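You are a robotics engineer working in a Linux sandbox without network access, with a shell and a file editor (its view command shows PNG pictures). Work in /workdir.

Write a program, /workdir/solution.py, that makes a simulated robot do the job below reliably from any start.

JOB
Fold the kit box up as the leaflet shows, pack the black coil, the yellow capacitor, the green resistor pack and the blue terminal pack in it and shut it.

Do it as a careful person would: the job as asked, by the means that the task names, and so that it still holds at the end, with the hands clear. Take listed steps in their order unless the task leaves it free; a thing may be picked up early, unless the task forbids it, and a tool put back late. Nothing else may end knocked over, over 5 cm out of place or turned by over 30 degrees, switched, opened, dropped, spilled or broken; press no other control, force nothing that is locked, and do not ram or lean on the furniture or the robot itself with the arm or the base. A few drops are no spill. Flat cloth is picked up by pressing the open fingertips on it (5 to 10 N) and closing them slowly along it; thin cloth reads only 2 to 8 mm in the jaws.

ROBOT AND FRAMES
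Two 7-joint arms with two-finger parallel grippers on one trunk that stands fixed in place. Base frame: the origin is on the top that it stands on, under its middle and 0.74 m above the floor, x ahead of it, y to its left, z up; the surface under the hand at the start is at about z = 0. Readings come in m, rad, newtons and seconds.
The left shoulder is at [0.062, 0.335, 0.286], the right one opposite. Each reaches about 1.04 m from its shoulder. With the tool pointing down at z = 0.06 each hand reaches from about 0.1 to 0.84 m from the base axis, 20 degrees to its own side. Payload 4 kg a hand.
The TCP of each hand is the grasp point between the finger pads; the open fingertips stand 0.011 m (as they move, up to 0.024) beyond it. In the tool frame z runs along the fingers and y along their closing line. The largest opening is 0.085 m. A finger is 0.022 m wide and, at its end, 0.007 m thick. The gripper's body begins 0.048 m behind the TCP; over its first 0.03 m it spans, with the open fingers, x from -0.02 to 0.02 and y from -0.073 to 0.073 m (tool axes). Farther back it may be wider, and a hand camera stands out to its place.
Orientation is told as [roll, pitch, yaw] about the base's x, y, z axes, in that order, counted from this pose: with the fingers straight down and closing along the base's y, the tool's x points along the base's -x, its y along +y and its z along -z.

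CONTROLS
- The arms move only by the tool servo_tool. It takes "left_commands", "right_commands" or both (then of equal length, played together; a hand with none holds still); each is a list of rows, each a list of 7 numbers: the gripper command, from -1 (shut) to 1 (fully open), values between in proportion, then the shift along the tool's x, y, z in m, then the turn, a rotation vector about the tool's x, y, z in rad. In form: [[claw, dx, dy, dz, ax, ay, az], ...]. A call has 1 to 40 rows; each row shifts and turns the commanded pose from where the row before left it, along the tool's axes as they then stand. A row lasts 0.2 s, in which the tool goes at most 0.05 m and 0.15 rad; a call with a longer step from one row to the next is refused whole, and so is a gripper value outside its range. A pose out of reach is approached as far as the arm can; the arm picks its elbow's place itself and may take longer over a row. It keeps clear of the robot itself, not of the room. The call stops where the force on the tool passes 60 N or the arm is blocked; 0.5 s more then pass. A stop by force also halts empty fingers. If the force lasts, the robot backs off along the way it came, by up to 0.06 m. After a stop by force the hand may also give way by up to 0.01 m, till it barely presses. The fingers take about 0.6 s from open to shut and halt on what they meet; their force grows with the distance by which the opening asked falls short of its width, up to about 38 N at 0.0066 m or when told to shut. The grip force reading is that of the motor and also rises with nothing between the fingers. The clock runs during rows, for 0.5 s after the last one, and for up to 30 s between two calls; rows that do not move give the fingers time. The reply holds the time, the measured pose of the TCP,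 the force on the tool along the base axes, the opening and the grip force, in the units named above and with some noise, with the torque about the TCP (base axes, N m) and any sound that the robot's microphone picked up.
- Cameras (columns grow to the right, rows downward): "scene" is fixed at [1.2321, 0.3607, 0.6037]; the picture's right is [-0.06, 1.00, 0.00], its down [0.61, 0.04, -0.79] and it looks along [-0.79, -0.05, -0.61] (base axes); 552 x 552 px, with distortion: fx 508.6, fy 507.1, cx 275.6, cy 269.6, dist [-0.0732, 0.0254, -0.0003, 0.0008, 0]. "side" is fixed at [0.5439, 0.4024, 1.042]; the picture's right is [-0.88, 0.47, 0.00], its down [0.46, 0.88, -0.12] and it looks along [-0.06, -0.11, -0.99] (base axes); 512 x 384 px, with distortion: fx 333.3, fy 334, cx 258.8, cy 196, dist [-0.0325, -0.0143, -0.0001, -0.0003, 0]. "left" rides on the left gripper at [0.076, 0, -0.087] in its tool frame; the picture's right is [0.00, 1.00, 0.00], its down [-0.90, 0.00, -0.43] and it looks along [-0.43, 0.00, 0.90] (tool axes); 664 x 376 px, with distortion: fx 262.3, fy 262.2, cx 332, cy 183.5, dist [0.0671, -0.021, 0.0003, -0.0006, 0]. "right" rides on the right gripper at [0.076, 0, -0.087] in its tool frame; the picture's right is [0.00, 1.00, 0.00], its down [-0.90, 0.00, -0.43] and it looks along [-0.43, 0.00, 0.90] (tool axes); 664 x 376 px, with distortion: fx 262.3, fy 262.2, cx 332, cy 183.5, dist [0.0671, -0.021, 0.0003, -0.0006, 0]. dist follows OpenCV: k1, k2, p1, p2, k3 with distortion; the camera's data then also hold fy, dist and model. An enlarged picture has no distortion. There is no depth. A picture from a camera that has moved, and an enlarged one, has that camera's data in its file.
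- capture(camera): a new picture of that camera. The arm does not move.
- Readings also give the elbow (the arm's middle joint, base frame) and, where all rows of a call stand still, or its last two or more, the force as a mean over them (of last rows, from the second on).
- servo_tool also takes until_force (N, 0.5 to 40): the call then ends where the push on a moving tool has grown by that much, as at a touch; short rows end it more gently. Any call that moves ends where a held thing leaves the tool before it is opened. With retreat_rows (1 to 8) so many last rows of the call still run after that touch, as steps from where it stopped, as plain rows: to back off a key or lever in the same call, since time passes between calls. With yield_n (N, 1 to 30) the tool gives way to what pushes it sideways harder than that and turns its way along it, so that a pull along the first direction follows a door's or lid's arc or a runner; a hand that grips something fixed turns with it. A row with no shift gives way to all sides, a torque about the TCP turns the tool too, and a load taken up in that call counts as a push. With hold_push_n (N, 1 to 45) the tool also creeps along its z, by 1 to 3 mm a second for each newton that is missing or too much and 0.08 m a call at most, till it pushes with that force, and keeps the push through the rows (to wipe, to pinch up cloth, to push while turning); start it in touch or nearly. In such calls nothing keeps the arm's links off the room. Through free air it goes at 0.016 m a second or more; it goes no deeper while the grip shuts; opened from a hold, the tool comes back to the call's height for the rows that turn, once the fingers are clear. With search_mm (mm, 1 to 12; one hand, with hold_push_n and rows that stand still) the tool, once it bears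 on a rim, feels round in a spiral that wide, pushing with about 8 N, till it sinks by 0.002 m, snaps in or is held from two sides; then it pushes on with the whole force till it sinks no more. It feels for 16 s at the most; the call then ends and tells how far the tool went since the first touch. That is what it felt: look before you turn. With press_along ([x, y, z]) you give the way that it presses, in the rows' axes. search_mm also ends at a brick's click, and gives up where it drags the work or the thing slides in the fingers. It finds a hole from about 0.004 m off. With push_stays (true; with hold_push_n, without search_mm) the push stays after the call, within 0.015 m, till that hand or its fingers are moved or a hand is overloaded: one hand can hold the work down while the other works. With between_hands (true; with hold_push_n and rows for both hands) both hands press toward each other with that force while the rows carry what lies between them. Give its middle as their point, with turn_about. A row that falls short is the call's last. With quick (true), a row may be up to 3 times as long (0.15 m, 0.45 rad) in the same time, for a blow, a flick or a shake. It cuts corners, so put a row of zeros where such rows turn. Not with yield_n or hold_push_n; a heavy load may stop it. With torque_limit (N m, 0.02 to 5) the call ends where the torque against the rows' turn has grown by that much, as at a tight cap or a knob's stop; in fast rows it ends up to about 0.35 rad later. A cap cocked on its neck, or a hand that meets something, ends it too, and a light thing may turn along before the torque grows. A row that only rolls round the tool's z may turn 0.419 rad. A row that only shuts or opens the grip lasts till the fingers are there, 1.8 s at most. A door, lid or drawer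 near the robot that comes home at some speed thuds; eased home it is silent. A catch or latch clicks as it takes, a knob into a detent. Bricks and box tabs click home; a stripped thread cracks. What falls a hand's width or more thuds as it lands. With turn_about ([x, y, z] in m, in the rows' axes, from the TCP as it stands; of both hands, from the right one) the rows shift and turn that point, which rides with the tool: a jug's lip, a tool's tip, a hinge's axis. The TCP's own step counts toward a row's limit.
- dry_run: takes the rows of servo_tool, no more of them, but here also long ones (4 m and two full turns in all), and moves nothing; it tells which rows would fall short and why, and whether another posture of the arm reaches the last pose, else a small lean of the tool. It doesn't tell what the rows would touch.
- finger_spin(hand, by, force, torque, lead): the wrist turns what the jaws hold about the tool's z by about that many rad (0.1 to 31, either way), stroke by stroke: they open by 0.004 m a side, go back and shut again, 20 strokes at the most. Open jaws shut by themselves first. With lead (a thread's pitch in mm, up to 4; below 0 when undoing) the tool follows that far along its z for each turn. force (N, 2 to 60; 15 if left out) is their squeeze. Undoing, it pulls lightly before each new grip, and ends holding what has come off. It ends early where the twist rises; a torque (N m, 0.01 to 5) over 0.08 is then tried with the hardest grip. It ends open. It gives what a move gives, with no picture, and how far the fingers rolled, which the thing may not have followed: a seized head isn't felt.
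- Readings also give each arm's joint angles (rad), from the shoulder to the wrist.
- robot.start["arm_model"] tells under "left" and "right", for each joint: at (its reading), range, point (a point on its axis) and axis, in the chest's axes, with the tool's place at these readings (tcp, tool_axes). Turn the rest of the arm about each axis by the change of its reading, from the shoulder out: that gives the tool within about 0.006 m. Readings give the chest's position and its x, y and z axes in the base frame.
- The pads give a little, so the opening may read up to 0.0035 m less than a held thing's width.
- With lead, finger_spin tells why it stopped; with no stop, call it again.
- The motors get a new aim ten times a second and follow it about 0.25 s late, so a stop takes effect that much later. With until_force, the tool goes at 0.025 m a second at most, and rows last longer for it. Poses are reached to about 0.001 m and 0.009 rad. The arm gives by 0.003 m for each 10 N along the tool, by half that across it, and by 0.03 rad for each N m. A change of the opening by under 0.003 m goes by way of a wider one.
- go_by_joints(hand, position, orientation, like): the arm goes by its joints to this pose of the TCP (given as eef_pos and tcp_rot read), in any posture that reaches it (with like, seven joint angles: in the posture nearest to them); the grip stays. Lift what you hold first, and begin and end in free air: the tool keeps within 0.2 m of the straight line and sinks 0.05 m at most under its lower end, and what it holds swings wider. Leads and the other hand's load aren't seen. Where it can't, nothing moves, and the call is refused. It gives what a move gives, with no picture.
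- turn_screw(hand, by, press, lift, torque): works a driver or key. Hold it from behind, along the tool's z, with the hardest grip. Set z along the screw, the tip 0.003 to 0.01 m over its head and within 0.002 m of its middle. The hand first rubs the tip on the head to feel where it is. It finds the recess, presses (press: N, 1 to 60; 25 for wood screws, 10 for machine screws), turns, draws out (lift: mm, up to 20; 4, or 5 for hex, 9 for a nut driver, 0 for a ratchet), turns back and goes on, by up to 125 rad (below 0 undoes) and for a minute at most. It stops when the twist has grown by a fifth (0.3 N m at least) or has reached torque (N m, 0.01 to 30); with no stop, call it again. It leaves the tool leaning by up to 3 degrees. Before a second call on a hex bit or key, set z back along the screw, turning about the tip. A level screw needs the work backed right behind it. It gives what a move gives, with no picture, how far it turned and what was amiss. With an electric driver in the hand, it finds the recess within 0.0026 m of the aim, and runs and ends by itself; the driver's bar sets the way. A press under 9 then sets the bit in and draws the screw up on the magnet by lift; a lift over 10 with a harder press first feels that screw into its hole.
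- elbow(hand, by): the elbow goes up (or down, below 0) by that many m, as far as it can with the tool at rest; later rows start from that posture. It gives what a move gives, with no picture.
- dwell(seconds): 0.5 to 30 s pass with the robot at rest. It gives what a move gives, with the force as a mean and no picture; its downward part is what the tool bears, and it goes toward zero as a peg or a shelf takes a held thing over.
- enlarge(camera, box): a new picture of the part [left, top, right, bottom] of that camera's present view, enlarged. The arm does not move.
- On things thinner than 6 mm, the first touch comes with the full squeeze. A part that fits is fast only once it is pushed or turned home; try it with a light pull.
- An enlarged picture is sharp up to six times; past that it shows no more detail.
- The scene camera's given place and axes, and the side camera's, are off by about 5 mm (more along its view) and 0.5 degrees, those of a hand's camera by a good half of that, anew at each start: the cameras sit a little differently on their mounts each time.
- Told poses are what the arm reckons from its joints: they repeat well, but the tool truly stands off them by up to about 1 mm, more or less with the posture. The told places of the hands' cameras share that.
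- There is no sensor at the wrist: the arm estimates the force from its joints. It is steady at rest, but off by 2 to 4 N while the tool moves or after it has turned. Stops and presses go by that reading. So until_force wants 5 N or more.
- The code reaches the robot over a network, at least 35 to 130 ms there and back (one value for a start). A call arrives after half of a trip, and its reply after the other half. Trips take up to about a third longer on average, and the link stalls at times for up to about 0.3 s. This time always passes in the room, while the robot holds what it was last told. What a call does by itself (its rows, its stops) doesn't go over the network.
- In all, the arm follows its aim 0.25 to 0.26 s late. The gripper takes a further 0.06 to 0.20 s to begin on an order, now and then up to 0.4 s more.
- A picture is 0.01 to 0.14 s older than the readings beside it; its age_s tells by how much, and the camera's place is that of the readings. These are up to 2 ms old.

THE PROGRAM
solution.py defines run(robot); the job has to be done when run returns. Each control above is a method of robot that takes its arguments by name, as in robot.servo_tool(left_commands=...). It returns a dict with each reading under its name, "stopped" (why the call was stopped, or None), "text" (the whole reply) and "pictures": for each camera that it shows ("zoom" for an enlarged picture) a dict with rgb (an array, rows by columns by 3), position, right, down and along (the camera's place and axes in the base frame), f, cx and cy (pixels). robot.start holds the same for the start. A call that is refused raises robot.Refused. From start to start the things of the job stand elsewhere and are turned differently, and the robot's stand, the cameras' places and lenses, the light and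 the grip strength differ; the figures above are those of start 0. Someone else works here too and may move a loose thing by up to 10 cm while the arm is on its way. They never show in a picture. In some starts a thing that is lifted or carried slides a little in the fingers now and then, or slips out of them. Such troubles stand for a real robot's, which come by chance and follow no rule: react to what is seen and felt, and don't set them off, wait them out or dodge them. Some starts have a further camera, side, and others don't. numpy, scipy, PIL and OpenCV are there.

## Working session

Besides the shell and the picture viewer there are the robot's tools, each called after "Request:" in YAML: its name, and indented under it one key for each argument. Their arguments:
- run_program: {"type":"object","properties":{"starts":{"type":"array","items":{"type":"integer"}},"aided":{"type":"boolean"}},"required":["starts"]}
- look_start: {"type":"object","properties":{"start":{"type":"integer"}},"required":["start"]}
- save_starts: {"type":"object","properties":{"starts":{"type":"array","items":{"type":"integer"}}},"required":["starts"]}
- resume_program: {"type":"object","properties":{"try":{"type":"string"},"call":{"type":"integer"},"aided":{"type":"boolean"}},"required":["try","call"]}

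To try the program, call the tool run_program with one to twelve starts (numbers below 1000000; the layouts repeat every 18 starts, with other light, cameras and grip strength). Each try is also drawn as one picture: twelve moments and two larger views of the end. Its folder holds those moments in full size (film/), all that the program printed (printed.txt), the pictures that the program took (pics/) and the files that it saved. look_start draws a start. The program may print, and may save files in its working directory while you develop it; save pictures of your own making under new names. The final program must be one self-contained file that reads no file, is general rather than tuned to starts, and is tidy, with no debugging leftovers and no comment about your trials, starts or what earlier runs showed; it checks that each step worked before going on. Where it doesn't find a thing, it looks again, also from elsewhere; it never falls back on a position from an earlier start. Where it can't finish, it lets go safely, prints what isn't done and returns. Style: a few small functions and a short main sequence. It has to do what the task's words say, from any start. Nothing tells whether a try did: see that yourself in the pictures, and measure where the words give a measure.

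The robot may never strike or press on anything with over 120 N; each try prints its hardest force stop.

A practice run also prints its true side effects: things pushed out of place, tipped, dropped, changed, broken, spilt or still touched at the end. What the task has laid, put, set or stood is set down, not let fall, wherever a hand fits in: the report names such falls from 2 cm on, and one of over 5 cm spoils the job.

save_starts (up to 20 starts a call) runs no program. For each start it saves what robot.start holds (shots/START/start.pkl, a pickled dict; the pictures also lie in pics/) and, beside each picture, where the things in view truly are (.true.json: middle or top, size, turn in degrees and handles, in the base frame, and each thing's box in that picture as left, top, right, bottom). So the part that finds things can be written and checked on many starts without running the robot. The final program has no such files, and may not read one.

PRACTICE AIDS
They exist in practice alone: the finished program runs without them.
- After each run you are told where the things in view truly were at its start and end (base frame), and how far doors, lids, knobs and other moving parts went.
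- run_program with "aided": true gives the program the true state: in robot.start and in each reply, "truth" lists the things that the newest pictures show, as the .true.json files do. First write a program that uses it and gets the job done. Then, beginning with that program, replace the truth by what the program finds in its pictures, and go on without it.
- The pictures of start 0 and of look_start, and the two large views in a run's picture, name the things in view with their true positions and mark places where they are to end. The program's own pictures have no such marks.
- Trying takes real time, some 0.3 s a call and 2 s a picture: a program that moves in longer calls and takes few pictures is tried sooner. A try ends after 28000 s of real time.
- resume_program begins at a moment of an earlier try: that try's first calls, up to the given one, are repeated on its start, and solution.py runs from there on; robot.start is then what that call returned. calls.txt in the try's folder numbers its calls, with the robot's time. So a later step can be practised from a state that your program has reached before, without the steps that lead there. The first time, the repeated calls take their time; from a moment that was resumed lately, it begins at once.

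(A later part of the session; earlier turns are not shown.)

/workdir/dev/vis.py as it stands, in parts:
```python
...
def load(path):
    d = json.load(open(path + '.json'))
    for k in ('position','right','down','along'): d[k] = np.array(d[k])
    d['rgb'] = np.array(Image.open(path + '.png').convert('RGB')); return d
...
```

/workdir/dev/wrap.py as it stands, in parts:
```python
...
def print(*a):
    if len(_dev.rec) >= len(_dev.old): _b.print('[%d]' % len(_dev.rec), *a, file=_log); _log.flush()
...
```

View /workdir/tmp/a.png

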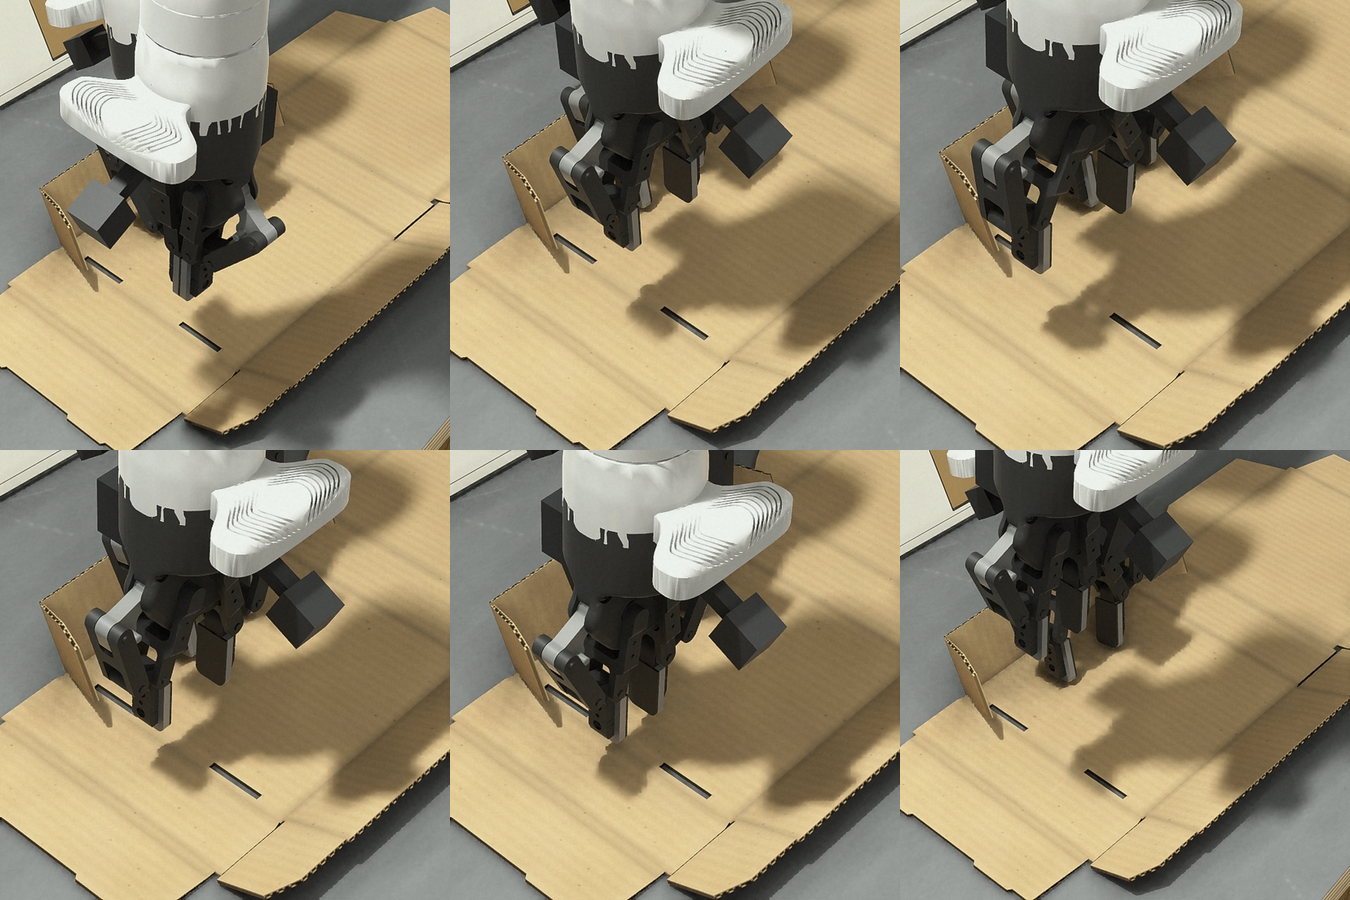

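```bash
cd /workdir; ls; ls dev runs; cat dev/base.py; echo ------; cat dev/s25.py; echo -----; cat dev/e4.py
```

```text
__pycache__
dev
pics
runs
shots
solution.py
start0
tmp
dev:
base.py
e1.py
e2.py
e3.py
e4.py
e5.py
last.sh
mk.sh
rec.py
s25.py
vis.py
wrap.py

runs:
002_start14
003_start13
004_start13
005_start13
006_start13
007_start13
008_start13
009_start13
010_start13
011_start13
012_start13
import numpy as np, json, pickle
from scipy.spatial.transform import Rotation as Rot
np.set_printoptions(precision=4, suppress=True, linewidth=200)
R0 = np.diag([-1.0, 1, -1])
def A(*a): return np.array(a, float)
def unit(v): return np.asarray(v, float) / np.linalg.norm(v)
def rot(axis, deg): return Rot.from_rotvec(unit(axis) * np.radians(deg)).as_matrix()
X, Y, Z = np.eye(3)
class Rig:
    def __init__(s, robot):
        s.robot = robot; s.r = robot.start; s.cmd = {}; s.claw = {}; s.T = {}
        for h in ('left', 'right'):
            s.cmd[h] = s.pose(h); s.claw[h] = float(np.clip(s.r[h + '_opening'] / 0.0425 - 1, -1, 1))
        s.note(s.r)
    def note(s, r):
        if 'left_eef_pos' in r: s.r = r
        s.now = {t['name'].replace('kit box ', ''): t for t in r.get('truth', [])}
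        s.T.update(s.now)
        return r
    def pose(s, h):
        return np.array(s.r[h + '_eef_pos']), Rot.from_euler('xyz', s.r[h + '_tcp_rot']).as_matrix() @ R0
    def rows(s, h, way, step, turn):
        p, R = s.cmd[h]; out = []
        for w in way:
            q, Q = w[0], w[1]
            if len(w) > 2: s.claw[h] = float(np.clip(w[2] / 0.0425 - 1, -1, 1))
            rv = Rot.from_matrix(R.T @ Q).as_rotvec()
            n = int(max(1, np.ceil(np.linalg.norm(q - p) / step), np.ceil(np.linalg.norm(rv) / turn)))
            d = (q - p) / n
            for i in range(n):
                out.append([s.claw[h], *map(float, R.T @ d), *map(float, rv / n)])
                R = R @ Rot.from_rotvec(rv / n).as_matrix()
            p, R = q, Q
        s.cmd[h] = (p, R)
        return out
    def go(s, step=0.04, turn=0.14, left=None, right=None, **kw):
        old = dict(s.cmd), dict(s.claw)
        rows = {h: s.rows(h, w or [], step, turn) for h, w in (('left', left), ('right', right)) if w or not kw}
        n = max(map(len, rows.values()))
        for h in rows: rows[h] += [[s.claw[h], 0, 0, 0, 0, 0, 0]] * (n - len(rows[h]))
        for i in range(0, n, 40):
            r = s.note(s.robot.servo_tool(**{h + '_commands': v[i:i + 40] for h, v in rows.items()}, **kw))
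            for k in r:
                if k not in s.robot.start and 'mean' not in k and 'allow' not in k and 'stopped' not in k and 'still pressing' not in k: print('   NOTE', k, r[k])
            if r['stopped'] or 'out of reach' in r['text']:
                print('   stopped:', str(r['stopped'])[:90])
                for h in rows: s.cmd[h] = s.pose(h)
                if 'held thing' in str(r['stopped']): return s.go(step, turn, left and left[-1:], right and right[-1:], **kw)
                break
        return r
    def mv(s, h, way, **kw): return s.go(**{h: way}, **kw)
    def show(s, h, tag=''):
        p, R = s.pose(h); q, Q = s.cmd[h]
        o = 'left' if h == 'right' else 'right'
        print(tag, h[0], 'z %.1f' % (p[2] * 1000), 'err', np.round((p - q) * 1000, 1), 'F', np.round(s.r.get(h + '_mean force', s.r[h + '_contact_force']), 1), 'Fo', np.round(s.r.get(o + '_mean force', s.r[o + '_contact_force'])), 'op %.1f' % (s.r[h + '_opening'] * 1000), s.ang())
    def box(s):
        b = s.T['kit box']; c = A(*b['centre'][:2], 0)
        k = [t for n, t in s.now.items() if n in ('left side', 'right side', 'front wall', 'back wall')]
        ref = {'left side': -90, 'right side': 90, 'front wall': 0, 'back wall': 180}
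        zs = sum(complex(*(np.array(t['pivot'][:2]) - c[:2])) * np.exp(-1j * np.radians(ref[t['name'][8:]])) for t in k) + 0.1 * np.exp(1j * np.radians(b['yaw'] - 90))
        return c, rot(Z, np.degrees(np.angle(zs)))
    def ang(s):
        b = s.now.get('kit box')
        return '' if not b else '| %d,%d,%d y%d t%d ' % (*np.round(np.array(b['centre']) * 1000), b['yaw'], b['tilt']) + ' '.join(''.join(w[0] for w in n.split()).upper() + '=%d' % round(t['now']) for n, t in sorted(s.now.items()) if abs(t.get('now', 0)) > 0.6)
    def fk(s, h, q):
        m = s.robot.start['arm_model'][h]; R = np.eye(3); t = A(*s.robot.start['chest position']); pts = []; axs = []
        for a, p, d in zip(np.array(m['axis']), np.array(m['point']), q - np.array(m['at'])):
            pts.append(R @ p + t); axs.append(R @ a); J = Rot.from_rotvec(unit(a) * d).as_matrix()
            t = t + R @ (p - J @ p); R = R @ J
        return R @ m['tcp'] + t, R @ np.array(m['tool_axes']).T, np.array(pts), np.array(axs)
    def ik(s, h, p, R):
        sg = -1 if h == 'left' else 1; w = p - R[:, 2] * 0.31
        az = np.arctan2(w[1] + sg * 0.33, w[0] - 0.06)
        q = A(sg * az, 0.5, 0, 1.5, 0, 1.14, 0)
        P, Q, pts, axs = s.fk(h, q); x = Q.T @ R[:, 0]; q[6] = np.arctan2(x[1], x[0]) * np.sign(axs[6] @ Q[:, 2])
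        for i in range(60):
            P, Q, pts, axs = s.fk(h, q); e = np.r_[p - P, Rot.from_matrix(R @ Q.T).as_rotvec()]
            J = np.r_[np.cross(axs, P - pts).T, axs.T]; J[:, 2] = 0
            d = J.T @ np.linalg.solve(J @ J.T + 1e-4 * np.eye(6), e); q += d * min(1, 0.3 / max(abs(d).max(), 1e-9))
            if abs(e).max() < 1e-4: break
        return (q + np.pi) % (2 * np.pi) - np.pi
    def joints(s, h, p, R):
        q = s.ik(h, p, R)
        r = s.note(s.robot.go_by_joints(hand=h, position=list(map(float, p)), orientation=list(map(float, Rot.from_matrix(R @ R0).as_euler('xyz'))), like=list(map(float, q))))
        s.cmd[h] = (p, R)
        if r['stopped']: print('   stopped', r['stopped']); s.cmd[h] = s.pose(h)
        print('  joints', h, r[h + '_joint angles'])
    def zoom(s, P, w, cam='scene'):
        sc = s.robot.start['pictures'][cam]
        d = P - sc['position']; z = d @ sc['along']; x = sc['cx'] + sc['f'] * (d @ sc['right']) / z; y = sc['cy'] + sc['f'] * (d @ sc['down']) / z; w = w * sc['f'] / z
        return s.note(s.robot.enlarge(camera=cam, box=[float(max(0, x - w)), float(max(0, y - w)), float(min(sc['rgb'].shape[1], x + w)), float(min(sc['rgb'].shape[0], y + w))]))
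def tip(op): return 0.0112 + np.sqrt(0.0575 ** 2 - (op / 2 - 0.0055) ** 2) - 0.044
def cs(a): return np.cos(np.radians(a)), np.sin(np.radians(a))
def ori(cam, toward=0, lean=0):
    return rot(np.cross(Z, A(*cs(toward), 0)), lean) @ rot(Z, cam + 180) @ R0
class Frame:
    def __init__(s, c, B): s.c, s.B = c, B
    def W(s, *p): return s.c + s.B @ A(*p)
    def at(s, p, R, op, finger=None, dx=0):
        y = 0 if finger is None else np.sign(R[:, 1] @ finger) * op / 2
        return s.c + s.B @ (np.array(p) - R @ A(dx, y, tip(op))), s.B @ R, op
HAND = {1: 'left', -1: 'right'}
------
def holdpose(F, sg, z, u=0, v=0.055):
    return F.at((u, sg * v, z), ori(sg * 90, sg * 90, 13), 0.05, dx=0.008)
def down(F, sg, **kw): return [holdpose(F, sg, z, **kw) for z in (0.08, 0.012, 0.006, 0.002, -0.004, -0.012)]
def side(g, F, sg):
    h = HAND[sg]; R = ori(0, sg * 90, 7)
    P = lambda v, z: F.at((0, sg * v, z), R, 0.035, sg * Y)
    arc = lambda r, a: P(0.0864 + r * cs(a)[0], 0.0005 + r * cs(a)[1])
    g.mv(h, [P(0.145, 0.08), P(0.145, 0.01), P(0.145, 0.002), P(0.145, 0.0), P(0.142, 0.0), P(0.137, 0.0), P(0.132, 0.0), arc(0.041, 0), arc(0.041, 0)]); g.show(h, 'edge')
    g.mv(h, [arc(r, a) for r, a in ((.041, 5), (.041, 11), (.041, 18), (.042, 26), (.043, 35), (.045, 45), (.046, 56), (.045, 68), (.042, 80))] + [arc(0.040, a) for a in (92, 104, 116, 126, 133, 136)]); g.show(h, 'over')
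    g.mv(h, [arc(0.044, 110), arc(0.05, 90), P(0.1, 0.085)]); g.show(h, 'rel')
def ears(g, F, sg):
    h = HAND[sg]; R = ori(0)
    for end in (-1, 1):
        def E(a, r=0.036, z=0.026):
            c, s = cs(a); d = 0.0015 + 0.011 * abs(s) + 0.008 * abs(c)
            return F.at((end * (0.088 + r * c + d * s), sg * (0.092 - r * s + d * c), z), R, 0)
        g.mv(h, [E(-40, z=0.085), E(-40, z=0.075), E(-40), E(-30)] + [E(a) for a in (0, 20, 40, 60, 80, 100, 115, 130, 140)]); g.show(h, 'ear')
        g.mv(h, [E(115), E(90, z=0.04), E(70, z=0.085)]); g.show(h, 'rel')
def steps23(g, F):
    g.joints('left', *holdpose(F, 1, 0.2)[:2])
    over = lambda sg: F.at((0, sg * 0.145, 0.08), ori(0, sg * 90, 7), 0.035, sg * Y)
    g.go(left=[over(1)], right=[F.at((0, -0.16, 0.3), ori(100), 0.05), F.at((0, -0.1, 0.2), ori(0), 0.05)] + down(F, -1))
    side(g, F, 1)
    g.go(right=[holdpose(F, -1, 0.02), over(-1)], left=down(F, 1)); g.show('left')
    side(g, F, -1); ears(g, F, -1)
    g.go(left=[holdpose(F, 1, 0.08), F.at((-0.1, 0.12, 0.085), ori(0), 0)], right=down(F, -1, u=-0.015)); g.show('right')
    ears(g, F, 1)
def step4(g, F):
    h = 'left'; R = ori(90, 0, 6)
    P = lambda u, z: F.at((u, 0.012, z), R, 0.045, X)
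    g.mv(h, [P(0.205, 0.08), P(0.205, 0.01), P(0.205, 0.002), P(0.205, 0.0), P(0.202, 0.0), P(0.197, 0.0), P(0.193, 0.0), P(0.189, 0.0), P(0.189, 0.0)]); g.show(h, 'edge')
    g.mv(h, [P(0.146 + r * cs(a)[0], 0.0005 + r * cs(a)[1]) for r, a in ((.043, 5), (.043, 11), (.043, 18), (.044, 26), (.045, 35), (.046, 45))]); g.show(h, 'lift')
    g.mv(h, [P(0.0913 + 0.091 * cs(a)[0], 0.091 * cs(a)[1]) for a in (28, 36, 45, 54)]); g.show(h, 'arc')
    g.mv(h, [P(0.125, 0.074), P(0.105, 0.065), P(0.090, 0.06)], step=0.012); g.show(h, 'up')
    g.zoom(F.W(0.06, 0, 0.04), 0.14)
    g.mv(h, [P(0.12, 0.1), P(0.16, 0.115)]); g.show(h, 'rel')
-----
def run(robot):
    g = Rig(robot); F = Frame(*g.box())
    g.zoom(F.W(0.03, 0, 0.0), 0.14)
    steps23(g, F)
    g.zoom(F.W(0.03, 0, 0.04), 0.16)
    step4(g, F)
    h = 'left'; R = ori(90)
    P = lambda u, z, op=0.06: F.at((u, 0.005, z), R, op, -X)
    g.mv(h, [P(0.18, 0.115), P(0.18, 0.072)]); g.show(h, 'behind')
    g.mv(h, [P(0.14, 0.075), P(0.1, 0.085), P(0.082, 0.084)], step=0.015); g.show(h, 'a')
    for u, z, op in ((0.064, 0.072, 0.06), (0.054, 0.057, 0.06), (0.052, 0.045, 0.06), (0.053, 0.038, 0.044), (0.058, 0.028, 0.036), (0.068, 0.024, 0.025), (0.078, 0.024, 0.015), (0.088, 0.024, 0.0)):
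        g.mv(h, [P(u, z, op)] * 2, step=0.008); g.show(h, (u, z))
        if z in (0.057, 0.038) or op in (0.025,): g.zoom(F.W(0.06, 0, 0.04), 0.13)
    g.mv(h, [P(0.073, 0.024, 0.03)] * 2 + [P(0.073, 0.12, 0.03)]); g.show(h, 'rel')
    g.zoom(F.W(0.03, 0, 0.04), 0.16)
```

```bash
cd /workdir; cat dev/wrap.py; echo -----; cat dev/mk.sh; echo ----; cat dev/last.sh; echo ----; cat dev/rec.py; echo ----; cat dev/vis.py; ls runs/012_start13; cat runs/012_start13/calls.txt; cat runs/012_start13/log.txt
```

```text
# ---------------- development wrapper ----------------
import pickle as _pk, builtins as _b, traceback as _tb, zlib as _z
_log = open('log.txt', 'w')
class _Dev:
    def __init__(s, robot):
        s._r = robot; s.Refused = robot.Refused; s.rec = []; s.old = []
        if RESUME:
            s.start, old = _pk.loads(_z.decompress(open('/workdir/runs/%s/rec.bin' % RESUME[0], 'rb').read())); s.old = old[:RESUME[1]]
        else:
            s.start = robot.start
    def __getattr__(s, name):
        def call(**kw):
            n = len(s.rec)
            if n < len(s.old):
                nm, k, r = s.old[n]
                if nm != name or repr(k) != repr(kw): _b.print('REPLAY MISMATCH', n + 1, nm, name, file=_log)
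                s.rec.append(s.old[n])
            else:
                try: r = getattr(s._r, name)(**kw)
                except s.Refused as e: r = str(e)
                s.rec.append((name, kw, r))
            if isinstance(r, str): raise s.Refused(r)
            return r
        return call
_dev = None
def print(*a):
    if len(_dev.rec) >= len(_dev.old): _b.print('[%d]' % len(_dev.rec), *a, file=_log); _log.flush()
_run = run
def run(robot):
    global _dev
    _dev = _Dev(robot)
    try: _run(_dev)
    except Exception: _b.print(_tb.format_exc(), file=_log); _b.print('CRASH', _tb.format_exc()[-600:])
    finally:
        _log.flush(); open('rec.bin', 'wb').write(_z.compress(_pk.dumps((_dev.start, _dev.rec)), 1))
-----
#!/bin/bash
# usage: [R="try call"] mk.sh files
cd /workdir/dev
( cat "$@"; if [ -n "$R" ]; then set -- $R; echo "RESUME = ('$1', $2)"; else echo "RESUME = None"; fi; cat wrap.py ) > /workdir/solution.py; python3 -m py_compile /workdir/solution.py; date
----
#!/bin/bash
cd /workdir; date; d=$(ls -d runs/* | tail -1); echo $d; cut -c1-${W:-230} $d/log.txt; tail -1 $d/calls.txt
fs=$(ls $d/pics/*zoom.png 2>/dev/null | tail -${N:-9}); [ -n "$fs" ] && python3 dev/vis.py ${C:-3} ${S:-450} $fs
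----
import pickle,zlib,sys,glob
def rec(n): return pickle.loads(zlib.decompress(open(glob.glob('/workdir/runs/%03d_*/rec.bin'%int(n))[0],'rb').read()))
if __name__=='__main__':
    st,R=rec(sys.argv[1]); a,b=map(int,sys.argv[2:4])
    for i,(n,k,r) in enumerate(R,1):
        if not a<=i<=b: continue
        if isinstance(r,str): print(i,n,'REFUSED',r); continue
        ex={x:r[x] for x in r if x not in st and x not in('left_mean force','right_mean force') and 'allow' not in x and 'still pressing' not in x}
        print(i,n,r.get('time'),r['stopped'] or '',ex or '',*([r.get('left_joint angles'),r.get('right_joint angles')] if len(sys.argv)>4 else []))
----
import numpy as np, json, cv2
from PIL import Image
def load(path):
    d = json.load(open(path + '.json'))
    for k in ('position','right','down','along'): d[k] = np.array(d[k])
    d['rgb'] = np.array(Image.open(path + '.png').convert('RGB')); return d
def project(pic, P):
    d = np.asarray(P) - pic['position']; z = d @ pic['along']; x = d @ pic['right'] / z; y = d @ pic['down'] / z
    k1, k2, p1, p2, k3 = pic.get('dist', [0] * 5); r = x * x + y * y; g = 1 + r * (k1 + r * (k2 + r * k3))
    xd = x * g + 2 * p1 * x * y + p2 * (r + 2 * x * x); yd = y * g + p1 * (r + 2 * y * y) + 2 * p2 * x * y
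    return np.stack([pic['cx'] + pic['f'] * xd, pic['cy'] + pic.get('fy', pic['f']) * yd], -1)
def rect(pic, c, B, ur, vr, res, z=0.003):
    u, v = np.meshgrid(np.arange(*ur, res), np.arange(vr[1], vr[0], -res))
    P = c + np.stack([u, v, 0 * u + z], -1) @ B.T
    m = project(pic, P).astype(np.float32)
    return cv2.remap(pic['rgb'], m[..., 0], m[..., 1], cv2.INTER_CUBIC)
def sheet(files, out, cols=3, w=None):
    ims = [Image.open(f).convert('RGB') for f in files]
    w = w or max(i.width for i in ims); ims = [i.resize((w, i.height * w // i.width), Image.LANCZOS) for i in ims]
    rows = [ims[i:i + cols] for i in range(0, len(ims), cols)]
    im = Image.new('RGB', (w * cols, sum(max(i.height for i in r) for r in rows))); y = 0
    for r in rows:
        for k, i in enumerate(r): im.paste(i, (k * w, y))
        y += max(i.height for i in r)
    im.save(out)
if __name__ == '__main__':
    import sys
    sheet(sys.argv[3:], '/workdir/tmp/a.png', int(sys.argv[1]), int(sys.argv[2]))
calls.txt
film
film.png
log.txt
pics
printed.txt
rec.bin
solution.py
1 0.1 s enlarge
2 11.8 s go_by_joints
3 20.4 s servo_tool
4 21.4 s servo_tool
5 24.1 s servo_tool
6 27.7 s servo_tool
7 29.0 s servo_tool
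8 30.2 s servo_tool
9 33.0 s servo_tool
10 35.7 s servo_tool
11 39.4 s servo_tool
12 40.6 s servo_tool
13 44.4 s servo_tool
14 45.8 s servo_tool
15 50.2 s servo_tool
16 51.6 s servo_tool
17 52.8 s servo_tool
18 55.8 s servo_tool
19 59.2 s servo_tool
20 60.6 s servo_tool
21 65.0 s servo_tool
22 66.6 s servo_tool
23 66.7 s enlarge
24 71.6 s servo_tool
25 73.4 s servo_tool
26 74.8 s servo_tool
27 76.6 s servo_tool
28 76.7 s enlarge
29 78.2 s servo_tool
30 79.6 s servo_tool
31 81.8 s servo_tool
32 83.2 s servo_tool
33 84.6 s servo_tool
34 84.8 s enlarge
35 86.0 s servo_tool
36 87.2 s servo_tool
37 87.3 s enlarge
38 88.5 s servo_tool
39 89.6 s servo_tool
40 89.7 s enlarge
41 90.7 s servo_tool
42 91.7 s servo_tool
43 93.9 s servo_tool
44 94.0 s enlarge
[2]   joints left [0.105, 0.271, 0.033, 1.861, -0.279, 1.031, -1.417]
[5] edge l z 25.5 err [ 0.2  7.6 -0.4] F [ 2.8  9.1 -2. ] Fo [ 0. -6. 28.] op 38.2 | 428,177,2 y86 t0 
[6] over l z 54.1 err [-0.2 -0.1  0.4] F [ 2.2 -3.8 -1.7] Fo [ 1. -6. 29.] op 35.6 | 428,177,2 y85 t0 RS=24
[7] rel l z 110.6 err [-0.4  0.7  0.2] F [ 0.7 -5.1 -1.3] Fo [ 1. -6. 29.] op 35.6 | 428,177,2 y85 t0 RS=24
[8]    stopped: stopped in row 3 (right hand): the held thing left the tool; the commanded pose is now the
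[9]  l z 23.8 err [ 4.   3.8 13.3] F [ 1.2  0.6 30.2] Fo [ 6. -1.  5.] op 55.1 | 429,175,2 y86 t0 RS=24
[10] edge r z 25.4 err [-0.2 -9.2 -0.5] F [  2.9 -15.8   9.7] Fo [ 2.  1. 30.] op 37.4 | 429,175,2 y86 t0 RS=24
[11] over r z 55.8 err [ 0.1 -1.9  2.1] F [ 5.  -4.5  8.8] Fo [ 0.  1. 31.] op 35.6 | 429,175,1 y86 t0 LS=135 RS=24
[12] rel r z 110.7 err [0.4 0.3 0.3] F [6.8 0.3 4.8] Fo [-0.  2. 30.] op 34.9 | 429,175,2 y86 t0 LBE=-1 LFE=-1 LS=68 RS=24
[13] ear r z 51.0 err [-0.1  0.6  0.6] F [5.2 1.1 5.4] Fo [-1.  3. 27.] op 0.0 | 429,175,2 y86 t0 LBE=131 LS=69 RS=24
[14] rel r z 109.8 err [-1.2  0.   0.4] F [5.8 0.5 4.9] Fo [-1.  3. 27.] op 0.0 | 429,175,2 y86 t0 LBE=66 LS=65 RS=24
[15] ear r z 51.7 err [-0.5  1.7  1.3] F [ 6.3 -0.4  5.3] Fo [ 0.  2. 29.] op 0.0 | 429,175,2 y86 t0 LBE=66 LFE=134 LS=68 RS=24
[16] rel r z 110.0 err [0.3 1.  0.6] F [5.7 0.6 6. ] Fo [-1.  2. 28.] op 0.0 | 429,175,2 y86 t0 LBE=66 LFE=67 LS=65 RS=24
[17]    stopped: stopped in row 3 (left hand): the held thing left the tool; the commanded pose is now the 
[18]  r z 24.4 err [ 8.4  0.4 13.9] F [10.6 -3.9 24. ] Fo [ 2. -5. -3.] op 52.6 | 425,177,2 y86 t0 LBE=65 LFE=67 LS=65 RS=24
[19] ear l z 49.8 err [-1.1 -0.3 -0.6] F [ 1.8 -4.9 -1.2] Fo [10. -4. 24.] op 0.0 | 425,177,2 y85 t0 LBE=65 LFE=67 LS=65 RS=24
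[20] rel l z 108.5 err [-1.3 -0.2 -0.9] F [ 3.8 -4.5 -1.6] Fo [10. -4. 24.] op 0.0 | 425,177,2 y85 t0 LBE=65 LFE=67 LS=65 RS=24
[21] ear l z 50.1 err [-1.5 -1.3 -0.3] F [ 2.4 -4.9 -1.4] Fo [10. -3. 24.] op 0.0 | 424,177,2 y85 t0 LBE=65 LFE=67 LS=65 RS=24
[22] rel l z 109.1 err [-0.6 -0.5 -0.3] F [ 1.4 -4.8 -2.6] Fo [10. -3. 24.] op 0.0 | 424,177,2 y85 t0 LBE=65 LFE=67 LS=65 RS=24
[24] edge l z 24.6 err [ 2.2 -0.7  0.2] F [ 9.2 -1.9 -0.2] Fo [ 8. -3. 24.] op 45.7 | 422,177,2 y86 t0 LBE=65 LFE=67 LS=65 RS=24
[25] lift l z 59.0 err [ 3.5 -0.4  1.6] F [ 8.6 -3.1 -1.9] Fo [ 7. -3. 25.] op 46.1 | 421,177,2 y86 t0 FW=10 IW=10 LBE=65 LFE=67 LS=65 RS=24 WT=11
[26] arc l z 97.7 err [-0.8 -1.1 -0.3] F [ 3.2 -3.7 -1.9] Fo [ 7. -3. 25.] op 44.6 | 420,177,2 y86 t0 IW=-2 LBE=65 LFE=67 LS=65 RS=24 WT=2
[27] up l z 84.3 err [-1.3 -2.  -0.1] F [ 3.  -3.1 -0.8] Fo [ 7. -3. 25.] op 44.6 | 420,177,2 y86 t0 IW=-2 LBE=65 LFE=67 LS=65 RS=24 WT=2
[29] rel l z 139.2 err [-1.3 -0.7 -0.2] F [ 1.3 -3.6 -1.7] Fo [ 7. -3. 25.] op 44.6 | 420,177,2 y86 t0 IW=-2 LBE=65 LFE=67 LS=65 RS=24 WT=2
[30] behind l z 90.8 err [-1.5 -1.  -0.4] F [ 0.6 -2.9 -0.7] Fo [ 7. -3. 25.] op 60.8 | 420,177,2 y86 t0 IW=-2 LBE=65 LFE=67 LS=65 RS=24 WT=2
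[31] a l z 102.8 err [-0.7 -1.1 -0.4] F [ 1.9 -4.9 -0.1] Fo [ 7. -2. 24.] op 60.8 | 420,177,2 y86 t0 IW=-2 LBE=65 LFE=67 LS=65 RS=24 WT=2
[32] (0.064, 0.072) l z 90.8 err [-1.3 -1.5 -0.4] F [ 3.  -2.4 -1.7] Fo [ 7. -2. 24.] op 60.8 | 420,177,2 y86 t0 IW=-2 LBE=65 LFE=67 LS=65 RS=24 WT=2
[33] (0.054, 0.057) l z 75.3 err [-0.9 -1.1 -0.9] F [ 2.8 -2.3 -2.5] Fo [ 7. -2. 24.] op 60.8 | 420,177,2 y86 t0 IW=-2 LBE=65 LFE=67 LS=65 RS=24 WT=2
[35] (0.052, 0.045) l z 63.4 err [-1.1 -0.6 -0.8] F [ 1.1 -3.2 -1.8] Fo [ 7. -2. 24.] op 60.8 | 420,177,2 y86 t0 IW=-2 LBE=65 LFE=67 LS=65 RS=24 WT=2
[36] (0.053, 0.038) l z 60.1 err [-0.6 -1.1 -0.2] F [ 2.3 -4.1 -3. ] Fo [ 7. -2. 24.] op 44.6 | 420,177,2 y86 t0 IW=-2 LBE=65 LFE=67 LS=65 RS=24 WT=2
[38] (0.058, 0.028) l z 50.3 err [-1.6 -0.9 -1. ] F [ 2.1 -5.1 -0.5] Fo [ 7. -3. 24.] op 36.7 | 420,177,2 y86 t0 IW=-2 LBE=65 LFE=67 LS=65 RS=24 WT=2
[39] (0.068, 0.024) l z 47.7 err [-1.5 -1.3 -0.6] F [ 2.4 -1.3 -0.7] Fo [ 7. -3. 24.] op 24.8 | 420,177,2 y86 t0 IW=-2 LBE=65 LFE=67 LS=65 RS=24 WT=2
[41] (0.078, 0.024) l z 48.3 err [-0.8 -1.  -0.4] F [ 1.3 -6.   0. ] Fo [ 7. -3. 24.] op 14.8 | 420,177,2 y86 t0 IW=-2 LBE=65 LFE=67 LS=65 RS=24 WT=2
[42] (0.088, 0.024) l z 47.6 err [-0.8 -0.9 -0.8] F [ 3.1 -2.8 -0.7] Fo [ 7. -2. 24.] op 0.0 | 420,177,2 y86 t0 IW=-2 LBE=65 LFE=67 LS=65 RS=24 WT=2
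[43] rel l z 143.9 err [-0.8 -1.4 -0. ] F [ 2.2 -3.7  1. ] Fo [ 7. -3. 24.] op 29.9 | 420,177,2 y86 t0 IW=-2 LBE=65 LFE=67 LS=65 RS=24 WT=2
```

View /workdir/start0/pics/000_scene.png

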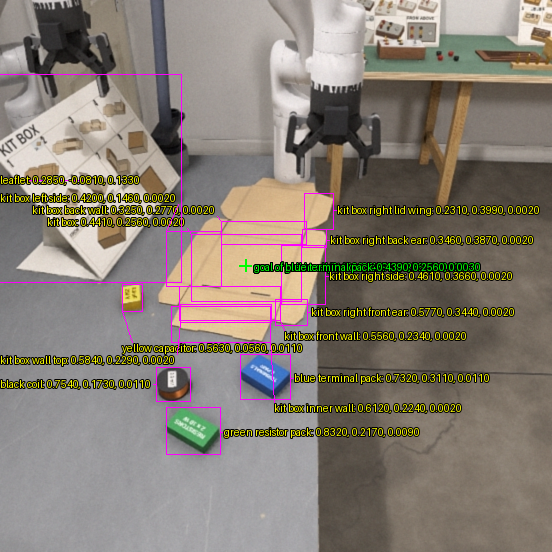

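View /workdir/runs/012_start13/film.png

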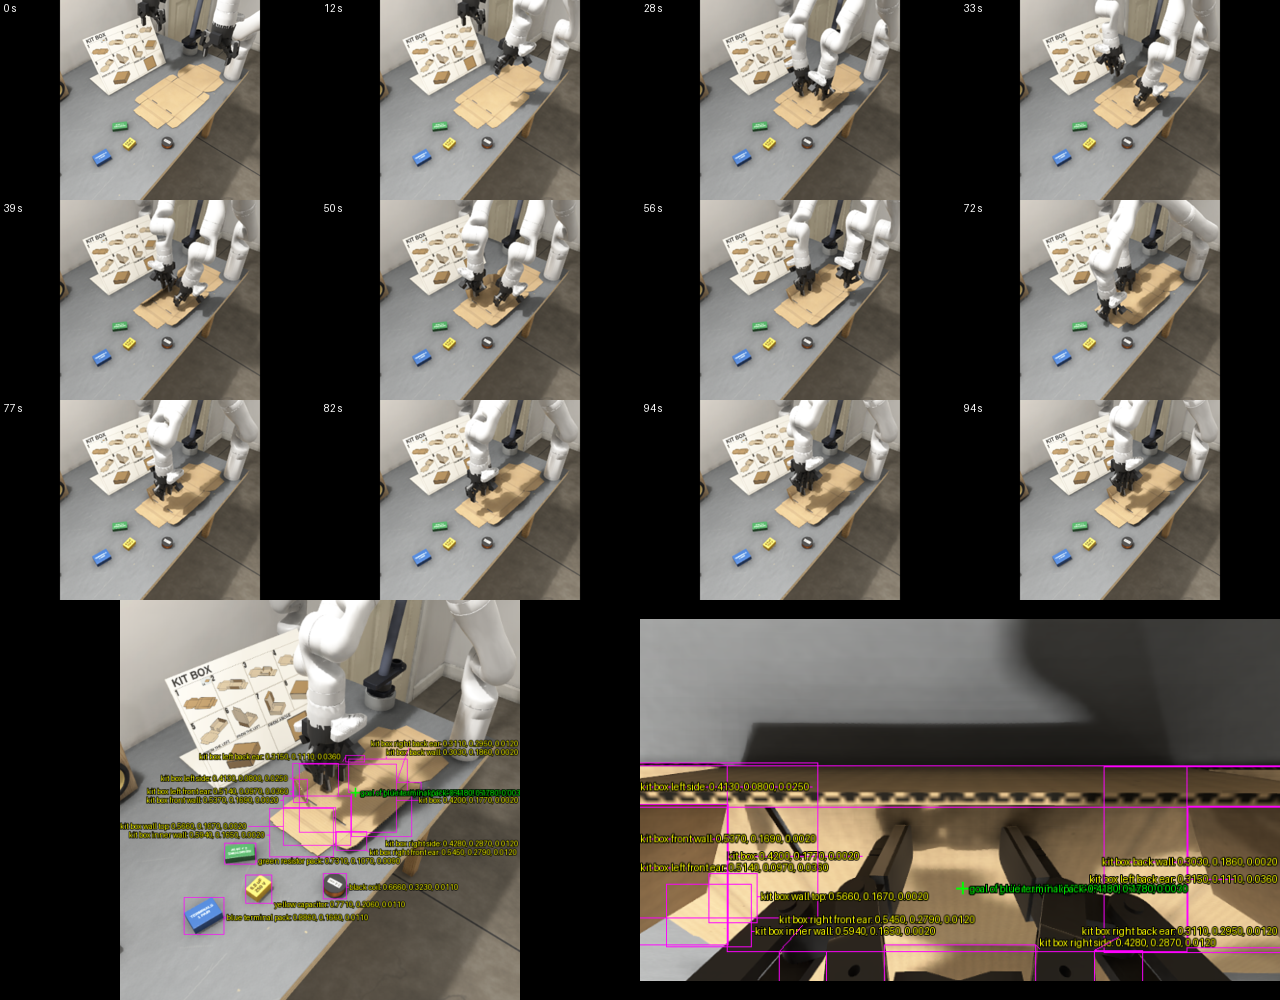

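```bash
cd /workdir; cat runs/012_start13/printed.txt | head -30; ls tmp; ls shots/0 shots/0/pics; python3 -c "
import json
d=json.load(open('shots/13/pics/'+[f for f in __import__('os').listdir('shots/13/pics') if 'scene.true' in f][0]))
for t in d: print(t)
"
```

```text
a.png
scenes0.png
scenes1.png
scenes2.png
tab.py
shots/0:
pics
start.pkl

shots/0/pics:
000_left.json
000_left.png
000_left.true.json
000_right.json
000_right.png
000_right.true.json
000_scene.json
000_scene.png
000_scene.true.json
000_side.json
000_side.png
000_side.true.json
time_s
things
```

```bash
cd /workdir; python3 -c "
import json
d=json.load(open('shots/13/pics/000_scene.true.json'))
for t in d['things']: print(t)
"; ls runs/002_start14/pics runs/003_start13/pics | head -40; ls pics
```

```text
{'name': 'kit box', 'centre': [0.428, 0.177, 0.002], 'size': [0.173, 0.183, 0.003], 'yaw': 86.0, 'tilt': 0, 'foot_top_z': [0.0, 0.003], 'box': [244, 226, 379, 322]}
{'name': 'black coil', 'centre': [0.666, 0.323, 0.011], 'size': [0.048, 0.048, 0.021], 'yaw': -84.0, 'tilt': 0, 'foot_top_z': [0.0, 0.021], 'box': [280, 377, 312, 412]}
{'name': 'kit box inside', 'top': [0.426, 0.177, 0.003], 'size': [0.146, 0.146], 'yaw': 86.0}
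{'name': 'yellow capacitor', 'centre': [0.771, 0.206, 0.011], 'size': [0.046, 0.032, 0.021], 'yaw': -178.0, 'tilt': 0, 'foot_top_z': [0.0, 0.021], 'box': [173, 379, 209, 418]}
{'name': 'green resistor pack', 'centre': [0.731, 0.107, 0.009], 'size': [0.066, 0.036, 0.018], 'yaw': -41.0, 'tilt': 0, 'foot_top_z': [0.0, 0.018], 'box': [144, 335, 187, 364]}
{'name': 'blue terminal pack', 'centre': [0.886, 0.166, 0.011], 'size': [0.062, 0.044, 0.021], 'yaw': 166.0, 'tilt': 0, 'foot_top_z': [0.0, 0.021], 'box': [88, 410, 143, 461]}
{'name': 'leaflet', 'centre': [0.405, -0.159, 0.133], 'size': [0.42, 0.193, 0.265], 'yaw': 173.0, 'tilt': 0, 'foot_top_z': [0.0, 0.265], 'box': [60, 41, 293, 264]}
{'name': 'kit box right side', 'centre': [0.437, 0.289, 0.002], 'moves': 'turns', 'axis': [1.0, -0.08, 0.0], 'pivot': [0.435, 0.263, 0.002], 'now': 0.0, 'shut_open': [90.0, 0.0], 'box': [316, 269, 400, 338]}
{'name': 'kit box left side', 'centre': [0.419, 0.065, 0.002], 'moves': 'turns', 'axis': [-1.0, 0.08, 0.0], 'pivot': [0.421, 0.091, 0.002], 'now': 0.0, 'shut_open': [90.0, 0.0], 'box': [225, 216, 307, 272]}
{'name': 'kit box right back ear', 'centre': [0.32, 0.298, 0.002], 'handles': [[0.298, 0.295, 0.002]], 'moves': 'turns', 'axis': [0.08, 1.0, 0.0], 'pivot': [0.349, 0.296, 0.002], 'now': 0.0, 'shut_open': [90.0, 0.0], 'box': [379, 254, 412, 281]}
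{'name': 'kit box left back ear', 'centre': [0.303, 0.074, 0.002], 'handles': [[0.282, 0.086, 0.002]], 'moves': 'turns', 'axis': [0.08, 1.0, 0.0], 'pivot': [0.331, 0.072, 0.002], 'now': 0.0, 'shut_open': [90.0, 0.0], 'box': [290, 206, 325, 226]}
{'name': 'kit box right front ear', 'centre': [0.554, 0.28, 0.002], 'handles': [[0.576, 0.274, 0.002]], 'moves': 'turns', 'axis': [-0.08, -1.0, 0.0], 'pivot': [0.525, 0.283, 0.002], 'now': -0.0, 'shut_open': [90.0, 0.0], 'box': [293, 322, 338, 355]}
{'name': 'kit box left front ear', 'centre': [0.536, 0.056, 0.002], 'handles': [[0.56, 0.065, 0.002]], 'moves': 'turns', 'axis': [-0.08, -1.0, 0.0], 'pivot': [0.507, 0.058, 0.002], 'now': -0.0, 'shut_open': [90.0, 0.0], 'box': [207, 259, 243, 288]}
{'name': 'kit box back wall', 'centre': [0.311, 0.186, 0.002], 'moves': 'turns', 'axis': [0.08, 1.0, 0.0], 'pivot': [0.337, 0.184, 0.002], 'now': -0.0, 'shut_open': [90.0, 0.0], 'box': [310, 214, 395, 268]}
{'name': 'kit box left lid wing', 'centre': [0.188, 0.093, 0.002], 'handles': [[0.175, 0.079, 0.002]], 'moves': 'turns', 'axis': [-1.0, 0.08, 0.0], 'pivot': [0.193, 0.113, 0.002], 'now': 0.0, 'shut_open': [90.0, 0.0], 'box': [324, 176, 374, 214]}
{'name': 'kit box right lid wing', 'centre': [0.204, 0.297, 0.002], 'handles': [[0.193, 0.313, 0.002]], 'moves': 'turns', 'axis': [1.0, -0.08, 0.0], 'pivot': [0.206, 0.277, 0.002], 'now': 0.0, 'shut_open': [90.0, 0.0], 'box': [395, 214, 453, 255]}
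runs/002_start14/pics:
000_left.json
000_left.png
000_right.json
000_right.png
000_scene.json
000_scene.png
000_side.json
000_side.png

runs/003_start13/pics:
000_left.json
000_left.png
000_right.json
000_right.png
000_scene.json
000_scene.png
000_side.json
000_side.png
001_zoom.json
001_zoom.png
002_zoom.json
002_zoom.png
003_zoom.json
003_zoom.png
004_zoom.json
004_zoom.png
005_zoom.json
005_zoom.png
006_zoom.json
006_zoom.png
007_zoom.json
007_zoom.png
008_zoom.json
008_zoom.png
009_zoom.json
009_zoom.png
010_zoom.json
010_zoom.png
011_zoom.json
```

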